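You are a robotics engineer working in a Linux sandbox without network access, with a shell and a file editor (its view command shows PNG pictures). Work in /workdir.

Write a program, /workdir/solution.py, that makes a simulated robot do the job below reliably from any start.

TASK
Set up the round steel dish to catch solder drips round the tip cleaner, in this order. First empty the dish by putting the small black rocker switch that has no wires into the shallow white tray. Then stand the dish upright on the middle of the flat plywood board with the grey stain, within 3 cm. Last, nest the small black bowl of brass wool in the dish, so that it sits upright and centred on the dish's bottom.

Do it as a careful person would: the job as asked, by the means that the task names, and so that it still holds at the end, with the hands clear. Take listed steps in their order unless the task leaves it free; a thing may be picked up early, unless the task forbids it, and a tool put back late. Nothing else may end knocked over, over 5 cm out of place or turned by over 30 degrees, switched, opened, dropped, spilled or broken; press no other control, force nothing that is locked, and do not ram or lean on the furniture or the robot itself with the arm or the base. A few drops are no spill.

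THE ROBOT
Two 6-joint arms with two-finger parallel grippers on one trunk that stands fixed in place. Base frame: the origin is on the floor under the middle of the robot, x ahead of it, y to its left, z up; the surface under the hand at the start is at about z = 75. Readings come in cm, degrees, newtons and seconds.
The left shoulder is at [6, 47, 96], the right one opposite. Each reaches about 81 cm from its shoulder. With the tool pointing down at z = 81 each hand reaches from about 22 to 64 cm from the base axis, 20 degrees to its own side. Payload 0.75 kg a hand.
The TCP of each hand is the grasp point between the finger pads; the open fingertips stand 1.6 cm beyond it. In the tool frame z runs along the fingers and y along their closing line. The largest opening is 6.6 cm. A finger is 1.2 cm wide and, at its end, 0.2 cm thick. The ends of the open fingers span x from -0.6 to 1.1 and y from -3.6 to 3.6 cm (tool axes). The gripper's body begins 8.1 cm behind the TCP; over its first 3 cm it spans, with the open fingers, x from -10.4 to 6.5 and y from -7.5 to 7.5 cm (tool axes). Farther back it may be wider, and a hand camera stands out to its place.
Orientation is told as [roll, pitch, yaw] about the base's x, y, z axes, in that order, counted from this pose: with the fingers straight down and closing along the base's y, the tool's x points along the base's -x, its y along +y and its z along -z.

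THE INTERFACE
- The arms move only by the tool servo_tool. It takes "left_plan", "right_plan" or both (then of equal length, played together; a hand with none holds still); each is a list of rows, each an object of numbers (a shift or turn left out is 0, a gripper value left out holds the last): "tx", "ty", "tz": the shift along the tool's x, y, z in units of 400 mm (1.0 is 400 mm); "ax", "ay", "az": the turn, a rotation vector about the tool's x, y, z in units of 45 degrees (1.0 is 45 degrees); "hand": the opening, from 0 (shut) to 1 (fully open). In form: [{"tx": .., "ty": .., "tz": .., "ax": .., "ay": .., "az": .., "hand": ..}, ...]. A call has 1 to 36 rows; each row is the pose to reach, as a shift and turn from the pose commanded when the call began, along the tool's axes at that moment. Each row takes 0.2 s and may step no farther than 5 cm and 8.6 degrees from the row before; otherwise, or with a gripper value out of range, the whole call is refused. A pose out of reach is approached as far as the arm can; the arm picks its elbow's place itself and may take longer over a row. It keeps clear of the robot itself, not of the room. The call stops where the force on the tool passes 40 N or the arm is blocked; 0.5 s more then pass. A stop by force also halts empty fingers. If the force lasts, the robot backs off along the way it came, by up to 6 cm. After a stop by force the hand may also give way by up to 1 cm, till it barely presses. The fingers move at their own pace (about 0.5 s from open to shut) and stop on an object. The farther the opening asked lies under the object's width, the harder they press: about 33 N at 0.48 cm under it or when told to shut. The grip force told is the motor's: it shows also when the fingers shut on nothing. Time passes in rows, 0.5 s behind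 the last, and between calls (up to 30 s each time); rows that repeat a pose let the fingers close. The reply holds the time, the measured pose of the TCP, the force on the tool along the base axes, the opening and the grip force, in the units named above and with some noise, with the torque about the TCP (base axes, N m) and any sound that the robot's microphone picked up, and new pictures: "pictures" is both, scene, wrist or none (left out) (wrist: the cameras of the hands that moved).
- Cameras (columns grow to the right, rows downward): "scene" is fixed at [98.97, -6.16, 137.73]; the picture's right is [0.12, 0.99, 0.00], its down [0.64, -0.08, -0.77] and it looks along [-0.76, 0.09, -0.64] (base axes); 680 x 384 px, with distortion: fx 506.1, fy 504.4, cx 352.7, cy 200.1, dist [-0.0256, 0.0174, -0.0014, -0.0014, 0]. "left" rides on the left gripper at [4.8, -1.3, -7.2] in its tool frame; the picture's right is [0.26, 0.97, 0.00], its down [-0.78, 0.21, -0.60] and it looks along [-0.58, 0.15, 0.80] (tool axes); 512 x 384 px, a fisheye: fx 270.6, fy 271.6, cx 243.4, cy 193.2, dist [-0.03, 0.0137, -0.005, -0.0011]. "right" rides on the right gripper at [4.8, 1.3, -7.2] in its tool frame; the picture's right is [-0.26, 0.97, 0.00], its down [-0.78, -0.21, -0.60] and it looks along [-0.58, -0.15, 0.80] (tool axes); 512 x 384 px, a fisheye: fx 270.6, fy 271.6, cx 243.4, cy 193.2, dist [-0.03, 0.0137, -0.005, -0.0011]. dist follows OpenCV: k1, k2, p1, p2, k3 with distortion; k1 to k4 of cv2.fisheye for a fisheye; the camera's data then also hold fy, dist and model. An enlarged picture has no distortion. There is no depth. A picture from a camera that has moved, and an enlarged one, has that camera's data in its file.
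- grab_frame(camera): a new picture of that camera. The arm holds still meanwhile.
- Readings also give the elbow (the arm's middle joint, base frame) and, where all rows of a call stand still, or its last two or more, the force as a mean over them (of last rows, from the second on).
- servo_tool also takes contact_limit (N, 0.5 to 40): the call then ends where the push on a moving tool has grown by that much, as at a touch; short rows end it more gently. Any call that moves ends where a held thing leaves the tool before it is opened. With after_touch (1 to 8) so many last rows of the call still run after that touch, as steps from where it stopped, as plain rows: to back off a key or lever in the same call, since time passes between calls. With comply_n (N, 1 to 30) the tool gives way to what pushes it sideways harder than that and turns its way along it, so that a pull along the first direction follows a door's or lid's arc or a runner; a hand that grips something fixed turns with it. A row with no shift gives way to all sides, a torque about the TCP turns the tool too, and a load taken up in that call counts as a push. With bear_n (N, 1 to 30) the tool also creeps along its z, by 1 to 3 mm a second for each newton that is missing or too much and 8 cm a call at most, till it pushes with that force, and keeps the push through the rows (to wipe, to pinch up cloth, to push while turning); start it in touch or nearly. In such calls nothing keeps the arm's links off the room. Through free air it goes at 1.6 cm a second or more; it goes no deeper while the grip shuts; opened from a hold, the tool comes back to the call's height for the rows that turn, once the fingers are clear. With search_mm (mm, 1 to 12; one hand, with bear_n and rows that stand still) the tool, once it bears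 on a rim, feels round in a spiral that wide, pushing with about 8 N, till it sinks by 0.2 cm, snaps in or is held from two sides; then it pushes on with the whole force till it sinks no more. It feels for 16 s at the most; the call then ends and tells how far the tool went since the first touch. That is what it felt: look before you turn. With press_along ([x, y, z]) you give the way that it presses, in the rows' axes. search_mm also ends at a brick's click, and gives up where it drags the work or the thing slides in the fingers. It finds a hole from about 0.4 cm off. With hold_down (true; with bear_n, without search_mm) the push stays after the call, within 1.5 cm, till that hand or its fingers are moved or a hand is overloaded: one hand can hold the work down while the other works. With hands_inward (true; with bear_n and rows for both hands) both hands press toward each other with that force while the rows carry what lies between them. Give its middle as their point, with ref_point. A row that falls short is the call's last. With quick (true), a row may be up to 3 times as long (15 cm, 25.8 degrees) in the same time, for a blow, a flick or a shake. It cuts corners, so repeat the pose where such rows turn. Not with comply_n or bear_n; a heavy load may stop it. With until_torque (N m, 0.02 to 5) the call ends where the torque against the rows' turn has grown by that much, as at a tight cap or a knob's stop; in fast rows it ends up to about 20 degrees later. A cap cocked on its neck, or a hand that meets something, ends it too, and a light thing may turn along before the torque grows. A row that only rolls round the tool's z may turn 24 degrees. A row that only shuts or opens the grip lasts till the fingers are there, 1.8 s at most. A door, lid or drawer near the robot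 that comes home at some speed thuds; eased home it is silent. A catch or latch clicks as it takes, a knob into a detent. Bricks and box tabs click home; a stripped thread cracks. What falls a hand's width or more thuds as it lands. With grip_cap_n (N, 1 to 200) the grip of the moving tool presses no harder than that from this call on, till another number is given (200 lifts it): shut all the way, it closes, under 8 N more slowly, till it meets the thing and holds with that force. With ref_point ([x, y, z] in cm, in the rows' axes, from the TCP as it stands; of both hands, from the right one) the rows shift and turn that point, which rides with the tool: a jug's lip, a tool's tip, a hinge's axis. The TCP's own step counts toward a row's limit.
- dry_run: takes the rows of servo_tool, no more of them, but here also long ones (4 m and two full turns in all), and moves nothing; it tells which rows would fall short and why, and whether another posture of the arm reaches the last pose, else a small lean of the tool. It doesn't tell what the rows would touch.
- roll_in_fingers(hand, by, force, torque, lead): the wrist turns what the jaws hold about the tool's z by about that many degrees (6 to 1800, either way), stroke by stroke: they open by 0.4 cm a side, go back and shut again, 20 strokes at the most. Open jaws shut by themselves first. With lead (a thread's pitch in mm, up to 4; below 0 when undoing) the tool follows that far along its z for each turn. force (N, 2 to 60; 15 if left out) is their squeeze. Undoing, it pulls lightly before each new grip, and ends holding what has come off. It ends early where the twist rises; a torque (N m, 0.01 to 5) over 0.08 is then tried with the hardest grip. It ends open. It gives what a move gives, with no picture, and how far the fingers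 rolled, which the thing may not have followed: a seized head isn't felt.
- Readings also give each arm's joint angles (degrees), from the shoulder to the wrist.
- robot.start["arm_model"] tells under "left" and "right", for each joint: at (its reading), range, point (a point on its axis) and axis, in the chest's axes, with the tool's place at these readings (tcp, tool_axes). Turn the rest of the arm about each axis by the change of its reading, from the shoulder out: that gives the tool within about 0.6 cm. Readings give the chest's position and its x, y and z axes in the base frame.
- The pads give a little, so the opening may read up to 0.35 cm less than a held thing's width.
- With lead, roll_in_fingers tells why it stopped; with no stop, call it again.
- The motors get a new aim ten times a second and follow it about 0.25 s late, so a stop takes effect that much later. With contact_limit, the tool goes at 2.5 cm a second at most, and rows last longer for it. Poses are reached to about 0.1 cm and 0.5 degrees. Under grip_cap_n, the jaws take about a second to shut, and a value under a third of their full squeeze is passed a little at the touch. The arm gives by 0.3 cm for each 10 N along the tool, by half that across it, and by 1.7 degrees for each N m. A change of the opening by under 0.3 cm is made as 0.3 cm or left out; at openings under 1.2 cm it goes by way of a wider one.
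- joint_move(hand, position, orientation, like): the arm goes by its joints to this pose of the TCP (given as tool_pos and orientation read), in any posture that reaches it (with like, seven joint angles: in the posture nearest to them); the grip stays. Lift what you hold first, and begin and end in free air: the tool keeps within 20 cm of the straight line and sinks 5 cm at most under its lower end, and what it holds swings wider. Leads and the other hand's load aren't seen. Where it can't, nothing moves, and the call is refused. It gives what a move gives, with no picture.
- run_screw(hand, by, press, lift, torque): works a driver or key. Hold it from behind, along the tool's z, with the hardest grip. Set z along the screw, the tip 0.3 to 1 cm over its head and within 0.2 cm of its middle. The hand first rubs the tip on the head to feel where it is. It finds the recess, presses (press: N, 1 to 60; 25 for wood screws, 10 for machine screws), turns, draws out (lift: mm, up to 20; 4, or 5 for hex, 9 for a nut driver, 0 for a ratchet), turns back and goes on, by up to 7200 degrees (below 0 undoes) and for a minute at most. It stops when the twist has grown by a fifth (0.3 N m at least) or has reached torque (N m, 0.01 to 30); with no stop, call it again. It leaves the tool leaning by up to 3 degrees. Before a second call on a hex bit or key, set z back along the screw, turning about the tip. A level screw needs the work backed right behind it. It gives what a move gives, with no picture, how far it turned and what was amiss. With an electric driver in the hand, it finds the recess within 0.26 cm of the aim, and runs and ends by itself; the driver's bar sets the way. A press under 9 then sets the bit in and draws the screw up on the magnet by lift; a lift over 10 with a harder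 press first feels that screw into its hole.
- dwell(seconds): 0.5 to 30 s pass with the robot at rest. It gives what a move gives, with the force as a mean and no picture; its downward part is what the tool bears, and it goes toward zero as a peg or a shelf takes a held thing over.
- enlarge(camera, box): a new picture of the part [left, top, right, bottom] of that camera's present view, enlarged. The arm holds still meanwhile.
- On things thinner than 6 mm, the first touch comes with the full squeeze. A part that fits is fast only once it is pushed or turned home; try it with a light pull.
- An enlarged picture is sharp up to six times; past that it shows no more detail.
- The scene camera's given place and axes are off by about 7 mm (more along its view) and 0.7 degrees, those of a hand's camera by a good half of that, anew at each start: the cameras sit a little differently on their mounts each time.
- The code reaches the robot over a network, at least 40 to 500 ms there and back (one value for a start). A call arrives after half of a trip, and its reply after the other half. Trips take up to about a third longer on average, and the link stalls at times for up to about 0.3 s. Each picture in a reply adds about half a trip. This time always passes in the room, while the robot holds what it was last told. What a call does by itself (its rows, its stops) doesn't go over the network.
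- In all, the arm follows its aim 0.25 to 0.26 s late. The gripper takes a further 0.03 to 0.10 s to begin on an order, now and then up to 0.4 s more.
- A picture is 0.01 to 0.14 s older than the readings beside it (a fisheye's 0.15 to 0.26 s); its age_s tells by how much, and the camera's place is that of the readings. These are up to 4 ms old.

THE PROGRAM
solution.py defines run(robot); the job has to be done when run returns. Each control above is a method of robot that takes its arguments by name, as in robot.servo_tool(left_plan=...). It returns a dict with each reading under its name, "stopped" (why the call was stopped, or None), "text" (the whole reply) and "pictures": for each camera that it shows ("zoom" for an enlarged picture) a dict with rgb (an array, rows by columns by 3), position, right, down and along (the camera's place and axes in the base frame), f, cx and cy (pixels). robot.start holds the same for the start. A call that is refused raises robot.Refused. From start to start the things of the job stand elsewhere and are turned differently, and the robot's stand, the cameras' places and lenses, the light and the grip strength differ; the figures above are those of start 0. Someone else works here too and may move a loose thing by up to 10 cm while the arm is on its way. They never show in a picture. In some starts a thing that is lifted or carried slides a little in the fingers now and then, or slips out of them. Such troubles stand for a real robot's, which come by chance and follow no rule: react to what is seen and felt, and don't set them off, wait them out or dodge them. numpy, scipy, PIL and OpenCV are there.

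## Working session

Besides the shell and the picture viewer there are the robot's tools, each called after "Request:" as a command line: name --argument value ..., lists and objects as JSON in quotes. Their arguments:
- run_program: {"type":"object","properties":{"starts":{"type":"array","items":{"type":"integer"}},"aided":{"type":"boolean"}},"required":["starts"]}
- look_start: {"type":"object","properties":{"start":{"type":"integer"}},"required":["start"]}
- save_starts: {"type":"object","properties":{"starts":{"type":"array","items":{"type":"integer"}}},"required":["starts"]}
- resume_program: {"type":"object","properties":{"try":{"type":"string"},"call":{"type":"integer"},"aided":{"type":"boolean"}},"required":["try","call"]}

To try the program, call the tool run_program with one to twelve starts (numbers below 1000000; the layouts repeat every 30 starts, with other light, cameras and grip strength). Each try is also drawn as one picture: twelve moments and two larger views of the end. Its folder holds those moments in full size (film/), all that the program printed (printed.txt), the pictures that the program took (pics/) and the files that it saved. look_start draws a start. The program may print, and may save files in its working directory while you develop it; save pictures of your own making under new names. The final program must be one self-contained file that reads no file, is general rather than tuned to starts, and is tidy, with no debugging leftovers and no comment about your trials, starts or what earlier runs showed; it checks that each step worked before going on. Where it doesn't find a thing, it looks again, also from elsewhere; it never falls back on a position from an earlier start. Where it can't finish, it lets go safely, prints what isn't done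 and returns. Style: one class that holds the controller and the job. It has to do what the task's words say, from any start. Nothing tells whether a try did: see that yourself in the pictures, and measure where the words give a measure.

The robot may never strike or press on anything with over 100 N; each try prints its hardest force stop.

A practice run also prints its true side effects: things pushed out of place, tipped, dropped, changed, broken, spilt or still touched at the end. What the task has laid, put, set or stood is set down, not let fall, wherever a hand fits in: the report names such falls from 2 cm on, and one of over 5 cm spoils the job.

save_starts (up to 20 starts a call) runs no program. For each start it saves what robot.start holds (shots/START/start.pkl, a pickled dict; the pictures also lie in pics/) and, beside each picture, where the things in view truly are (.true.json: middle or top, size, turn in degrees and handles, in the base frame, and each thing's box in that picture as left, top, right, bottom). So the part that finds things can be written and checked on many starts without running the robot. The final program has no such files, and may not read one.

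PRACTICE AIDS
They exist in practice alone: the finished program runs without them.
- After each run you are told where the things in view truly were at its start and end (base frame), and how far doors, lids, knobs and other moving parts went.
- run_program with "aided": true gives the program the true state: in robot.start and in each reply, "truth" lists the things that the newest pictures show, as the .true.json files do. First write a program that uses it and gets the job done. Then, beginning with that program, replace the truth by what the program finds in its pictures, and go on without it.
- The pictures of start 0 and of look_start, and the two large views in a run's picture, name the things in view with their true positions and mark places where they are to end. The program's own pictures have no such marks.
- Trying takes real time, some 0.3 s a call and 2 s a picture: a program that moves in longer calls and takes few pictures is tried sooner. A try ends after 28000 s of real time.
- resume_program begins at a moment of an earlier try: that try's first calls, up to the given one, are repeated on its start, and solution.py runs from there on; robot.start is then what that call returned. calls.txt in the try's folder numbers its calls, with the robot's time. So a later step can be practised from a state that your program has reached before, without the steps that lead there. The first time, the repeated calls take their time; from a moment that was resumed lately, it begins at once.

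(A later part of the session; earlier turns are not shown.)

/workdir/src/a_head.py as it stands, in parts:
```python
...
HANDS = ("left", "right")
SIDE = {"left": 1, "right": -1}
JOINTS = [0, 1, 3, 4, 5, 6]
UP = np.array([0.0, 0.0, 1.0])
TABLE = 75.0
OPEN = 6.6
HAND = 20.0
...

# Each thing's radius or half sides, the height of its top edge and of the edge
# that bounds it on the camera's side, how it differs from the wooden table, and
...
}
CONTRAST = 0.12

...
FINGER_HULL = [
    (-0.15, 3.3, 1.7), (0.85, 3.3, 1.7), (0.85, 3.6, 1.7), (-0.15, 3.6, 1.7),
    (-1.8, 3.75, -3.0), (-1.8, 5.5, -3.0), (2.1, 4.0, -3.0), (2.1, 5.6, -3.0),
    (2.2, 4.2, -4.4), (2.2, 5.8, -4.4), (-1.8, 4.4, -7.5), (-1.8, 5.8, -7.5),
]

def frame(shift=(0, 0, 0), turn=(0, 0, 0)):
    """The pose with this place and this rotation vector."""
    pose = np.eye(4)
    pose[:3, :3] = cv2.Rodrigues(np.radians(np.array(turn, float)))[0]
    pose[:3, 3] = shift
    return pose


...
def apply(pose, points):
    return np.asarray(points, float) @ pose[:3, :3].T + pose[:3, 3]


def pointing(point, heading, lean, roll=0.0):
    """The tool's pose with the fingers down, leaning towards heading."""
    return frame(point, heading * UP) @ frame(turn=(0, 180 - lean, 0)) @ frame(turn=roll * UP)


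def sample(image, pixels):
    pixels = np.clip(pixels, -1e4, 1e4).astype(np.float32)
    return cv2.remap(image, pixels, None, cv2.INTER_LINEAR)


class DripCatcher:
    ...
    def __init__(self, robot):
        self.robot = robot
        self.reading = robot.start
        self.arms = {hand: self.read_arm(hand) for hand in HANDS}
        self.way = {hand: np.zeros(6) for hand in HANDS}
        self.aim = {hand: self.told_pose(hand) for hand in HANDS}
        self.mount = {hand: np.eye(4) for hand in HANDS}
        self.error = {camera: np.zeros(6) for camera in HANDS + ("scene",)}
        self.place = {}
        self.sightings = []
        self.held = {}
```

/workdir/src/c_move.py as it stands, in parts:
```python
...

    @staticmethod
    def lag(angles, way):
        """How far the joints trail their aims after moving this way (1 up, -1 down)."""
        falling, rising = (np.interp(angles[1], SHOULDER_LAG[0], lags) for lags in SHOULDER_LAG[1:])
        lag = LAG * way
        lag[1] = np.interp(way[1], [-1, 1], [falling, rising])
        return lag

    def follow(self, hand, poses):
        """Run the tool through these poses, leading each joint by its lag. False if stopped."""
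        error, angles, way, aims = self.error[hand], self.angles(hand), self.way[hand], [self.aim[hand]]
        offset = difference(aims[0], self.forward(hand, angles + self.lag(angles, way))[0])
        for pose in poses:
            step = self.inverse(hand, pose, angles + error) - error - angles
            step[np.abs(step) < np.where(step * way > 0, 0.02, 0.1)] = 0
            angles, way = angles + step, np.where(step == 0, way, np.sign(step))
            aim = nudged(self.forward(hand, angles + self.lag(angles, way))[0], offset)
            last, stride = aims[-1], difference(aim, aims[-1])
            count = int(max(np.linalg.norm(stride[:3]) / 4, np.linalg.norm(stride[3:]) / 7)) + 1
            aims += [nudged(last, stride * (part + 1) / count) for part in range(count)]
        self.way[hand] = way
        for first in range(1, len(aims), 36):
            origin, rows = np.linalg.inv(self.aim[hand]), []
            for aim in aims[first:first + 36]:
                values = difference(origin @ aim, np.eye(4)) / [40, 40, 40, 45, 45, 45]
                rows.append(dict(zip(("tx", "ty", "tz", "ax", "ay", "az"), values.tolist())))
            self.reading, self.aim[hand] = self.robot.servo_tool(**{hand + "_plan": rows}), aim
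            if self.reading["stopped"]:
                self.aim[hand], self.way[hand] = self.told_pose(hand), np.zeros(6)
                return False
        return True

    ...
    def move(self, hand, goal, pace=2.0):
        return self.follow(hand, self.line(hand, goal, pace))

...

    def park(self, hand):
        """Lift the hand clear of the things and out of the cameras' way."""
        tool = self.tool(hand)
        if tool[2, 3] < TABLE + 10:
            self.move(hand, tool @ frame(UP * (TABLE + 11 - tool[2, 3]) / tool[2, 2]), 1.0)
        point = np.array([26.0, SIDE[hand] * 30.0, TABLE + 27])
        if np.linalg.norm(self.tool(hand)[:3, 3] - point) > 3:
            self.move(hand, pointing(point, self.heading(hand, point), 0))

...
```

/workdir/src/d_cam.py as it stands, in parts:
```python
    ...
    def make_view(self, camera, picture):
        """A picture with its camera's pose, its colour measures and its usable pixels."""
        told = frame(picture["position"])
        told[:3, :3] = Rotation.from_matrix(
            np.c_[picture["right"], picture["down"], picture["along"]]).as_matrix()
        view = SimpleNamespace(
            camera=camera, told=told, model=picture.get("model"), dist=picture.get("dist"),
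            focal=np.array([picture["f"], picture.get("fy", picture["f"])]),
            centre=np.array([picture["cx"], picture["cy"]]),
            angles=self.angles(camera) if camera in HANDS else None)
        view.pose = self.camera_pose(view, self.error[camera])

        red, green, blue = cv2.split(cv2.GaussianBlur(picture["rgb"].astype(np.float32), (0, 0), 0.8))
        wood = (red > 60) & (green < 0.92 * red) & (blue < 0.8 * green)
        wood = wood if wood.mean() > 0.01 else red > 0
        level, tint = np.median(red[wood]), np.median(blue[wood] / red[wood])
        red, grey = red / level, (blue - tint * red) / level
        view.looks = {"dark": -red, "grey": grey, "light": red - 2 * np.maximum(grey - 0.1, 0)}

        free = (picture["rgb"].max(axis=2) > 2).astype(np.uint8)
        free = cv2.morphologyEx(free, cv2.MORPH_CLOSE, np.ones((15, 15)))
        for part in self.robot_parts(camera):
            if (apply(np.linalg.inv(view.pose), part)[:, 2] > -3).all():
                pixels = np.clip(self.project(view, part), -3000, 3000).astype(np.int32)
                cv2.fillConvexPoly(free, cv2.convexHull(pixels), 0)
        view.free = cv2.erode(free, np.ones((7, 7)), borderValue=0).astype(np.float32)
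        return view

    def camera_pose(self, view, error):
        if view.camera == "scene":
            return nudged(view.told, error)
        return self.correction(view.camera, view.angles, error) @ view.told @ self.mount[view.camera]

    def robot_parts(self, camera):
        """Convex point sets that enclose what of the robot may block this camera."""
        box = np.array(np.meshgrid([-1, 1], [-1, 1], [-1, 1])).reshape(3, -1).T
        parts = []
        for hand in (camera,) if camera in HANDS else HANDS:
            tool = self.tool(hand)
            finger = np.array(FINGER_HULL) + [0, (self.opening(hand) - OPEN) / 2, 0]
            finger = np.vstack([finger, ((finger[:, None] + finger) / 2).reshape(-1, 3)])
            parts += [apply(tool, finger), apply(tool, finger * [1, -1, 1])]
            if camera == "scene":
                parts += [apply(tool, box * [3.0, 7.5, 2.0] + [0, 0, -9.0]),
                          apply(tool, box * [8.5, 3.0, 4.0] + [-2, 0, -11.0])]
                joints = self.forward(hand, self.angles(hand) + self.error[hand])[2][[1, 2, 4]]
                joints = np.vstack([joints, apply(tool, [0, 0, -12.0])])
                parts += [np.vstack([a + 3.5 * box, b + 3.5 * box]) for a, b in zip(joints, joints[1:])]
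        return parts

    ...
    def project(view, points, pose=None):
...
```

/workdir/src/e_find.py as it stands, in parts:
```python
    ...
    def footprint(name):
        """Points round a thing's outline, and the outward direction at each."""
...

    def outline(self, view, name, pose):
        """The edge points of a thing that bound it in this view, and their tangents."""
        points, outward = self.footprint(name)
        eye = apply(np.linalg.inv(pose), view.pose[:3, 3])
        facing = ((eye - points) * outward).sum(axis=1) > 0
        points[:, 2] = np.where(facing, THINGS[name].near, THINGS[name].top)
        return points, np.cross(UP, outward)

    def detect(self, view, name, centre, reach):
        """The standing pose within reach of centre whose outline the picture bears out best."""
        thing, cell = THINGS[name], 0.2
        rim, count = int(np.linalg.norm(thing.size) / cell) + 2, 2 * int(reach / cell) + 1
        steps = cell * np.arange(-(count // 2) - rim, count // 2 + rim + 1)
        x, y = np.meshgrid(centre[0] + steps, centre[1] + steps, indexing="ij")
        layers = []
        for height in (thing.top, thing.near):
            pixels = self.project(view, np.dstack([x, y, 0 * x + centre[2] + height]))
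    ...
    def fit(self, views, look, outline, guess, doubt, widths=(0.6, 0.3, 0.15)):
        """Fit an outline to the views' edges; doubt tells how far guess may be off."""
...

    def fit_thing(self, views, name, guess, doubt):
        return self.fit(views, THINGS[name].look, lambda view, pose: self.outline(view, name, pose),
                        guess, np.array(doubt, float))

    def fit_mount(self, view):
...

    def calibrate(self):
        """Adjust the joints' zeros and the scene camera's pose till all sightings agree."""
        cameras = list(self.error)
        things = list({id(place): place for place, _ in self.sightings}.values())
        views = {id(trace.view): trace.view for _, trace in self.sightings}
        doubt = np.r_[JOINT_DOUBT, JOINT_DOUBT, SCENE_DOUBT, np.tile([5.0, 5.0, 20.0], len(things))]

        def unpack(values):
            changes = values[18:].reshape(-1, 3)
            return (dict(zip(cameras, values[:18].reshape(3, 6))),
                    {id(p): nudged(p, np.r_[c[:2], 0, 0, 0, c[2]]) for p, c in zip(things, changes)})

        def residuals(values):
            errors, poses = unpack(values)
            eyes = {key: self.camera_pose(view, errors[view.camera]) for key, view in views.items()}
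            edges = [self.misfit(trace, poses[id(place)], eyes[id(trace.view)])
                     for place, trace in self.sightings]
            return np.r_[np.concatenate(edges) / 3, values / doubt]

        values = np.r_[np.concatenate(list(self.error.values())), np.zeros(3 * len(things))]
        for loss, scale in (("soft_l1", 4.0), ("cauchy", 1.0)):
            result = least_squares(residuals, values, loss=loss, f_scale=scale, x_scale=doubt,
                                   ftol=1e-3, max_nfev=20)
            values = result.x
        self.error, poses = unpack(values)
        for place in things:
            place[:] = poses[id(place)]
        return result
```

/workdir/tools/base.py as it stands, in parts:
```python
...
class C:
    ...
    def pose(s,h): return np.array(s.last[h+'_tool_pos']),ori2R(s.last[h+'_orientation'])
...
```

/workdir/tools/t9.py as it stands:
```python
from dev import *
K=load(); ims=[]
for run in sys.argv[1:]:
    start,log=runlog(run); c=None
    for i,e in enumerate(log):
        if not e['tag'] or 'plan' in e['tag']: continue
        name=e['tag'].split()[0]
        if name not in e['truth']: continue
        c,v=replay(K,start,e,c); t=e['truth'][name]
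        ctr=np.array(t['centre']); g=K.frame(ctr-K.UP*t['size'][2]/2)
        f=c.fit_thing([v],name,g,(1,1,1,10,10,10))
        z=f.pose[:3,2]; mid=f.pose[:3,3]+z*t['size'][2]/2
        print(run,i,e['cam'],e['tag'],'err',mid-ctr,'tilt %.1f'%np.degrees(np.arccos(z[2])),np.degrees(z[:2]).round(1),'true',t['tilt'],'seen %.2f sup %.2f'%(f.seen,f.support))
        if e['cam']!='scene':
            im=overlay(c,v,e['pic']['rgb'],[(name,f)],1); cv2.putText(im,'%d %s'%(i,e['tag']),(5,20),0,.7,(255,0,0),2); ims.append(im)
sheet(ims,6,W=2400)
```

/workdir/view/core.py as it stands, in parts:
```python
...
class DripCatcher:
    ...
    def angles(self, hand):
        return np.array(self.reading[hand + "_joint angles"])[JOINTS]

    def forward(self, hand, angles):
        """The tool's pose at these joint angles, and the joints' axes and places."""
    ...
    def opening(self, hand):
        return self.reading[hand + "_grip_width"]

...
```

View /workdir/view/a.png

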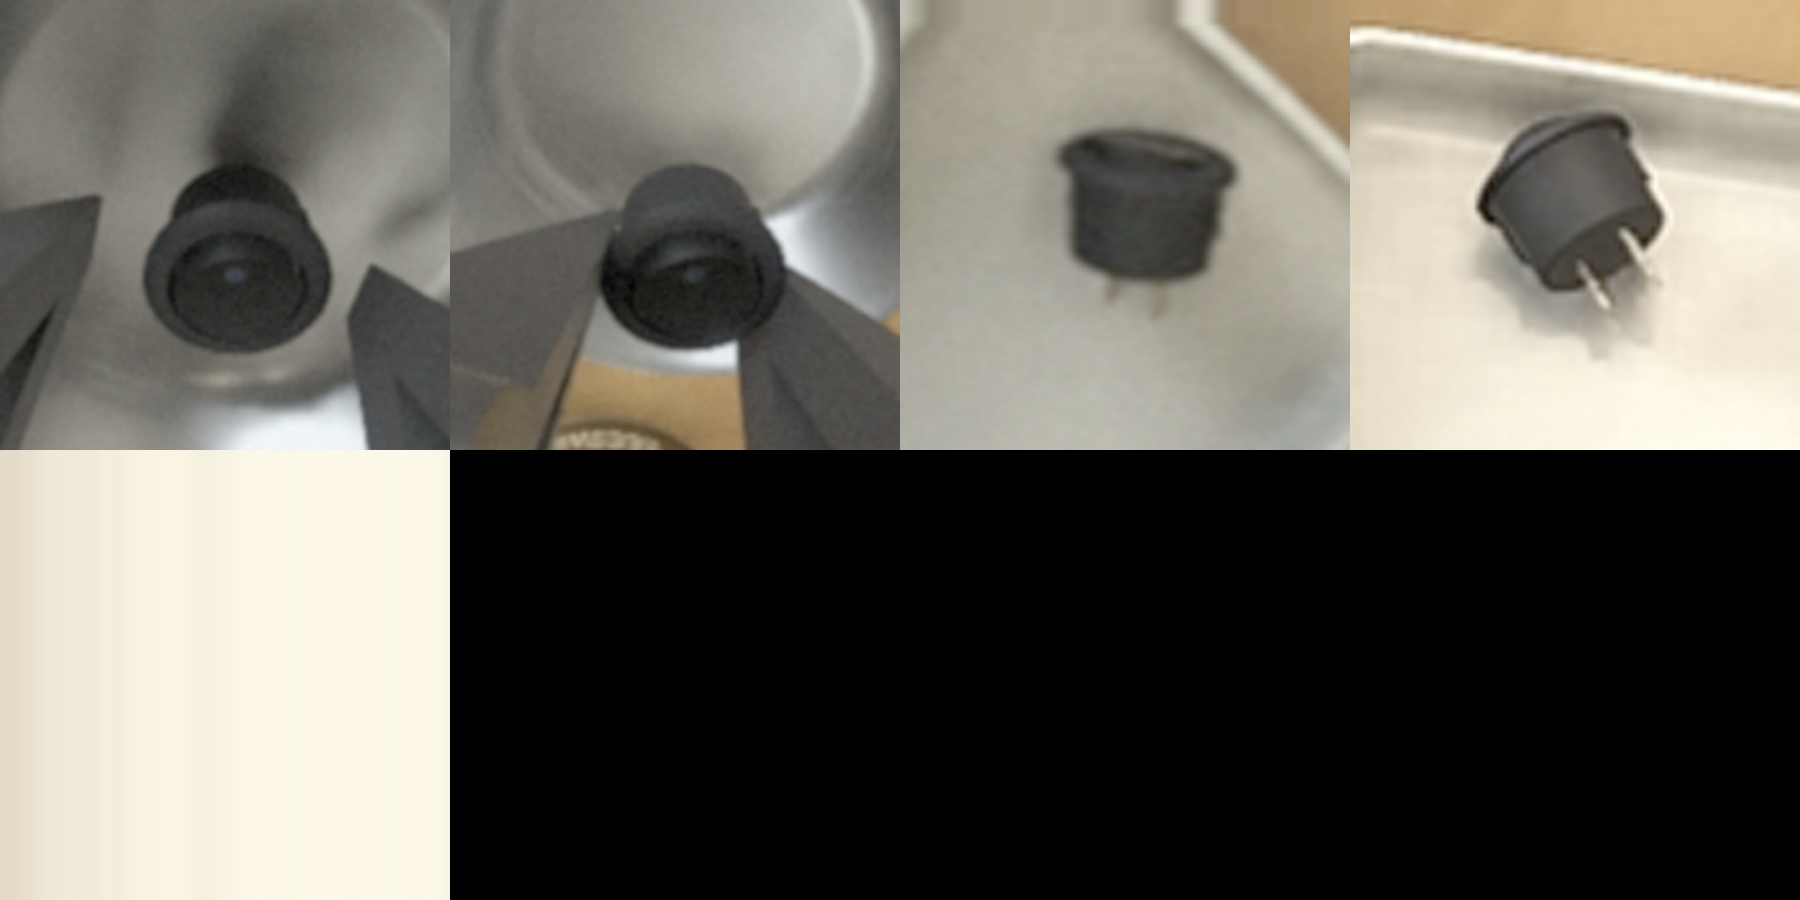

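```bash
cd /workdir; cp -r src src_old1; python3 - <<'EOF'
s=open('src/a_head.py').read()
a=s.index("# Each thing's radius"); b=s.index('CONTRAST =')
s=s[:a]+'''# What goes onto or into what, in this order.
STEPS = {"switch": "tray", "dish": "board", "bowl": "dish"}

# size: the radius or half sides. top, near, floor: the heights of the top edge, of
# the edge that bounds the thing on the camera's side and of its bearing face.
# taper: how much narrower it gets for each cm down. look: how it differs from the
# wooden table. level: the least of that measure just inside its outline.
THINGS = {
    "board": SimpleNamespace(size=(11.0, 7.5), top=1.8, near=1.8, floor=1.8, taper=0.0,
                             look="light", level=0.8),
    "tray": SimpleNamespace(size=(5.5, 4.25), top=1.5, near=1.3, floor=0.4, taper=0.3,
                            look="grey", level=0.3),
    "dish": SimpleNamespace(size=(5.47,), top=4.1, near=4.1, floor=0.4, taper=0.19,
                            look="grey", level=0.1),
    "bowl": SimpleNamespace(size=(3.0,), top=2.8, near=0.0, floor=2.8, taper=0.0,
                            look="dark", level=-0.6),
    "switch": SimpleNamespace(size=(1.13,), top=2.05, near=0.75, floor=2.05, taper=0.17,
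                              look="dark", level=-0.45),
}

# The opening that goes round each thing, the force that holds it, and the
# openings that show it to be held.
GRIPS = {
    "switch": SimpleNamespace(opening=3.2, force=12, held=(1.2, 2.7)),
    "dish": SimpleNamespace(opening=2.6, force=200, held=(0.06, 1.2)),
    "bowl": SimpleNamespace(opening=OPEN, force=20, held=(5.2, 6.4)),
}
'''+s[b:]
s=s.replace('''    (2.2, 4.2, -4.4), (2.2, 5.8, -4.4), (-1.8, 4.4, -7.5), (-1.8, 5.8, -7.5),
]''','''    (2.2, 4.2, -4.4), (2.2, 6.6, -4.4), (-1.8, 4.4, -7.5), (-1.8, 7.2, -7.5),
]

# The gripper's body and its camera, as the middles and half sides of boxes.
BODY = [((0, 0, -9.0), (3.0, 7.5, 2.0)), ((-2, 0, -11.0), (8.5, 3.0, 4.0))]
CORNERS = np.array(np.meshgrid([-1, 1], [-1, 1], [-1, 1])).reshape(3, -1).T''')
s=s.replace('''def sample(''','''def tilt(pose):
    return np.degrees(np.arccos(np.clip(pose[2, 2], -1, 1)))


def filled(corners):
    """Points spread through the convex body with these corners."""
    first, second = np.triu_indices(len(corners), 1)
    shares = np.linspace(0, 1, 7)[:, None, None]
    return (corners[first] * shares + corners[second] * (1 - shares)).reshape(-1, 3)


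def sample(''')
s=s.replace('''        self.sightings = []
        self.held = {}
''','''        self.held = {}
''')
open('src/a_head.py','w').write(s)

s=open('src/c_move.py').read()
s=s.replace('''        self.way[hand] = way
        for first in range(1, len(aims), 36):
''','''        self.way[hand] = way
        return self.send(hand, aims[1:])

    def send(self, hand, aims):
        for first in range(0, len(aims), 36):
''')
a=s.index('    def park')
s=s[:a]+'''    def withdraw(self, hand):
        """Draw the hand back along its fingers till it is above all things."""
        tool = self.tool(hand)
        if tool[2, 3] < TABLE + 10:
            self.move(hand, tool @ frame(UP * (TABLE + 11 - tool[2, 3]) / min(tool[2, 2], -0.6)), 0.8)

    def park(self, hand):
        """Take the hand out of the other's and the cameras' way."""
        self.withdraw(hand)
        point = np.array([26.0, SIDE[hand] * 30.0, TABLE + 27])
        if np.linalg.norm(self.tool(hand)[:3, 3] - point) > 3:
            self.move(hand, pointing(point, self.heading(hand, point), 0), 2.5)

    def look_at(self, hand, point, short=6, roll=0):
        """Take a picture of point from high up, with the wrist that much short of it."""
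        self.park(OTHER[hand])
        self.withdraw(hand)
        shoulder, heading = self.arms[hand].points[1], self.heading(hand, point)
        distance = np.linalg.norm((point - shoulder)[:2])
        out = np.clip(distance - short, 28, 52)
        lean = np.clip(np.degrees(np.arctan2(distance - 4 - out, 37)), 0, 28)
        wrist = apply(frame([*shoulder[:2], TABLE + 37], heading * UP), [out, 0, 0])
        self.move(hand, pointing(wrist, heading, lean, roll) @ frame(HAND * UP), 2.5)
        return self.look(hand)
'''
open('src/c_move.py','w').write(s)
s=open('src/a_head.py').read()
s=s.replace('''SIDE = {''','''OTHER = {"left": "right", "right": "left"}
SIDE = {''')
open('src/a_head.py','w').write(s)

s=open('src/d_cam.py').read()
a=s.index('        free = (picture'); b=s.index('    def camera_pose')
s=s[:a]+'''        free = (picture["rgb"].max(axis=2) > 2).astype(np.uint8)
        free = cv2.morphologyEx(free, cv2.MORPH_CLOSE, np.ones((15, 15)))
        view.free = cv2.erode(free, np.ones((7, 7)), borderValue=0).astype(np.float32)
        return self.masked(view, self.robot_parts(camera))

    def masked(self, view, parts):
        """The view without the pixels that these convex point sets cover."""
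        hidden = np.zeros(view.free.shape, np.uint8)
        for part in parts:
            if (apply(np.linalg.inv(view.pose), part)[:, 2] > -3).all():
                pixels = np.clip(self.project(view, part), -3000, 3000).astype(np.int32)
                cv2.fillConvexPoly(hidden, cv2.convexHull(pixels), 1)
        free = view.free * (cv2.dilate(hidden, np.ones((7, 7))) == 0)
        return SimpleNamespace(**{**vars(view), "free": free})

'''+s[b:]
a=s.index('    def robot_parts'); b=s.index('    @staticmethod')
s=s[:a]+'''    @staticmethod
    def hand_parts(opening):
        """Convex point sets in the tool's frame that enclose the two fingers and the body."""
        finger = filled(np.array(FINGER_HULL) + [0, (opening - OPEN) / 2, 0])
        return [finger, finger * [1, -1, 1]] + [filled(CORNERS * half + middle) for middle, half in BODY]

    def robot_parts(self, camera):
        """Convex point sets that enclose what of the robot may block this camera."""
        if camera in HANDS:
            return [apply(self.tool(camera), part) for part in self.hand_parts(self.opening(camera))[:2]]
        parts = []
        for hand in HANDS:
            tool = self.tool(hand)
            joints = self.forward(hand, self.angles(hand) + self.error[hand])[2][[1, 2, 4]]
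            joints = np.vstack([joints, apply(tool, -12 * UP)])[:, None] + 3.5 * CORNERS
            parts += [apply(tool, part) for part in self.hand_parts(self.opening(hand))]
            parts += [np.vstack(link) for link in zip(joints, joints[1:])]
        return parts

'''+s[b:]
open('src/d_cam.py','w').write(s)

s=open('src/e_find.py').read()
a=s.index('    def outline'); b=s.index('    def detect')
s=s[:a]+'''    def body(self, name):
        """Points round a thing's top and underside."""
        thing, (points, outward) = THINGS[name], self.footprint(name)
        return np.vstack([points + thing.top * UP, points - thing.taper * thing.top * outward])

    def outline(self, view, name, pose):
        """The edge points of a thing that bound it in this view, and their tangents."""
        thing, (points, outward) = THINGS[name], self.footprint(name)
        far = points + thing.top * UP
        near = points - thing.taper * (thing.top - thing.near) * outward + thing.near * UP
        if len(thing.size) == 2:
            eye = apply(np.linalg.inv(pose), view.pose[:3, 3])
            facing = ((eye - points) * outward).sum(axis=1, keepdims=True) > 0
            return np.where(facing, near, far), np.cross(UP, outward)
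        rings = np.vstack([far, near])
        pixels = self.project(view, apply(pose, rings)).astype(np.float32)
        hull = cv2.convexHull(pixels, clockwise=True, returnPoints=False)[:, 0]
        hull = np.r_[hull, hull[0]]
        run = np.r_[0, np.cumsum(np.linalg.norm(np.diff(rings[hull], axis=0), axis=1))]
        stops = np.linspace(0, run[-1], 72, endpoint=False)
        points = np.column_stack([np.interp(stops, run, axis) for axis in rings[hull].T])
        return points, np.roll(points, -1, axis=0) - np.roll(points, 1, axis=0)

'''+s[b:]
s=s.replace('''    def fit_thing(self, views, name, guess, doubt):
        return self.fit(views, THINGS[name].look, lambda view, pose: self.outline(view, name, pose),
                        guess, np.array(doubt, float))
''','''    def fit_thing(self, views, name, guess, doubt, widths=(0.6, 0.3, 0.15)):
        return self.fit(views, THINGS[name].look, lambda view, pose: self.outline(view, name, pose),
                        guess, np.array(doubt, float), widths)
''')
s=s.replace('def calibrate(self):','def calibrate(self, sightings):').replace('self.sightings','sightings')
open('src/e_find.py','w').write(s)
EOF
cd tools; python3 t9.py 007_start1 | cut -c1-130
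```

```text
007_start1 10 left switch hover 9 err [0.26 0.14 0.35] tilt 0.9 [ 0.8 -0.3] true 0 seen 1.00 sup 1.00
007_start1 11 left switch hover 4.5 err [0.34 0.13 0.43] tilt 0.6 [ 0.6 -0.1] true 0 seen 1.00 sup 1.00
007_start1 12 left switch grasp err [0.33 0.15 0.35] tilt 0.6 [0.  0.6] true 0 seen 1.00 sup 1.00
007_start1 13 left switch grasp err [0.33 0.11 0.39] tilt 0.7 [0.1 0.7] true 1 seen 0.35 sup 0.62
007_start1 14 scene switch grasp err [0. 0. 0.] tilt 0.0 [0. 0.] true 1 seen 0.00 sup 0.00
007_start1 15 left switch lifted err [0.35 0.14 0.29] tilt 1.2 [0.5 1.1] true 1 seen 0.36 sup 0.90
007_start1 16 scene switch lifted err [0. 0. 0.] tilt 0.0 [0. 0.] true 1 seen 0.00 sup 0.00
007_start1 17 left switch over err [ 0.37 -0.04  0.34] tilt 1.0 [-0.2  1. ] true 1 seen 0.38 sup 0.94
007_start1 18 scene switch over err [ 0.34 -0.15  0.11] tilt 6.7 [ 6.7 -0.3] true 1 seen 0.12 sup 0.21
007_start1 19 left switch down err [0.33 0.04 0.29] tilt 0.9 [-0.2  0.9] true 1 seen 0.35 sup 0.87
007_start1 20 scene switch down err [ 0.19 -0.01 -0.05] tilt 2.6 [ 2.5 -0.2] true 1 seen 0.14 sup 0.35
007_start1 21 left switch released err [ 0.34 -0.1   0.38] tilt 0.7 [0.5 0.5] true 0 seen 1.00 sup 1.00
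007_start1 22 scene switch released err [ 0.59 -0.06  0.38] tilt 2.1 [ 2.1 -0. ] true 0 seen 1.00 sup 1.00
007_start1 23 left dish hover 9 err [ 0.54 -0.01  0.25] tilt 1.4 [-0.2  1.4] true 0 seen 0.62 sup 1.00
007_start1 24 left dish hover 4.5 err [0.43 0.09 0.01] tilt 0.8 [-0.   0.8] true 0 seen 0.57 sup 1.00
007_start1 25 left dish grasp err [0.46 0.08 0.02] tilt 0.9 [-0.1  0.9] true 0 seen 0.40 sup 1.00
007_start1 26 left dish grasp err [ 0.4   0.12 -0.05] tilt 0.6 [-0.6  0.1] true 1 seen 0.36 sup 0.90
007_start1 27 scene dish grasp err [ 0.23 -0.06 -0.22] tilt 0.7 [ 0.1 -0.7] true 1 seen 0.39 sup 0.97
007_start1 28 left dish lifted err [ 0.4   0.15 -0.  ] tilt 5.5 [-1.4 -5.3] true 6 seen 0.36 sup 0.90
007_start1 29 scene dish lifted err [ 0.16 -0.05 -0.28] tilt 6.2 [-0.7 -6.2] true 6 seen 0.44 sup 0.97
007_start1 30 left dish over err [ 0.47 -0.   -0.01] tilt 6.1 [-5.9 -1.6] true 7 seen 0.36 sup 0.90
007_start1 31 scene dish over err [-0.06 -0.2   0.08] tilt 2.5 [-1.1 -2.2] true 7 seen 0.10 sup 0.24
007_start1 32 left dish down err [ 0.45  0.04 -0.  ] tilt 6.2 [-5.9 -2. ] true 7 seen 0.35 sup 0.87
007_start1 33 scene dish down err [-0.06 -0.2   0.09] tilt 2.2 [-0.8 -2. ] true 7 seen 0.10 sup 0.24
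007_start1 34 left dish released err [0.31 0.05 0.26] tilt 18.8 [18.2  3.5] true 19 seen 0.92 sup 0.97
007_start1 35 scene dish released err [0.9  0.22 0.45] tilt 18.4 [17.9  3. ] true 19 seen 1.00 sup 1.00
007_start1 36 right bowl hover 9 err [ 0.46 -0.02  0.11] tilt 0.5 [-0.4 -0.4] true 0 seen 1.00 sup 0.82
007_start1 37 right bowl hover 4.5 err [0.37 0.1  0.27] tilt 5.4 [5.4 0.5] true 0 seen 0.47 sup 1.00
007_start1 38 scene bowl hover 4.5 err [ 0.12 -0.22 -0.42] tilt 0.4 [0.1 0.4] true 0 seen 0.54 sup 0.87
007_start1 39 right bowl hover 4.5 err [0.34 0.01 0.25] tilt 2.0 [-2. -0.] true 0 seen 1.00 sup 0.82
007_start1 40 right bowl grasp err [0.43 0.01 0.15] tilt 1.7 [ 0.9 -1.5] true 0 seen 0.83 sup 0.65
007_start1 41 right bowl grasp err [ 0.52 -0.05  0.17] tilt 1.8 [ 1.5 -1. ] true 0 seen 0.71 sup 0.73
007_start1 42 scene bowl grasp err [ 0.38 -0.16 -0.21] tilt 0.7 [-0.3 -0.7] true 0 seen 0.25 sup 0.62
007_start1 43 right bowl lifted err [ 0.41 -0.02  0.18] tilt 1.4 [ 0.3 -1.4] true 0 seen 0.72 sup 0.96
007_start1 44 scene bowl lifted err [ 0.23 -0.18 -0.29] tilt 1.6 [-1.4  0.7] true 0 seen 0.40 sup 0.97
007_start1 45 right bowl over err [ 0.44 -0.    0.18] tilt 1.9 [ 0.7 -1.8] true 0 seen 0.72 sup 0.87
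007_start1 46 scene bowl over err [ 0.37 -0.1  -0.07] tilt 1.1 [1.  0.6] true 0 seen 0.44 sup 0.94
007_start1 47 right bowl down err [0.4  0.08 0.09] tilt 6.1 [-6.1  0.4] true 5 seen 0.58 sup 0.81
007_start1 48 scene bowl down err [ 0.56 -0.23 -0.42] tilt 3.0 [ 2.9 -0.9] true 5 seen 0.18 sup 0.17
007_start1 49 right bowl released err [0. 0. 0.] tilt 0.0 [0. 0.] true 86 seen 0.00 sup 0.00
007_start1 50 scene bowl released err [0. 0. 0.] tilt 0.0 [0. 0.] true 86 seen 0.00 sup 0.00
```

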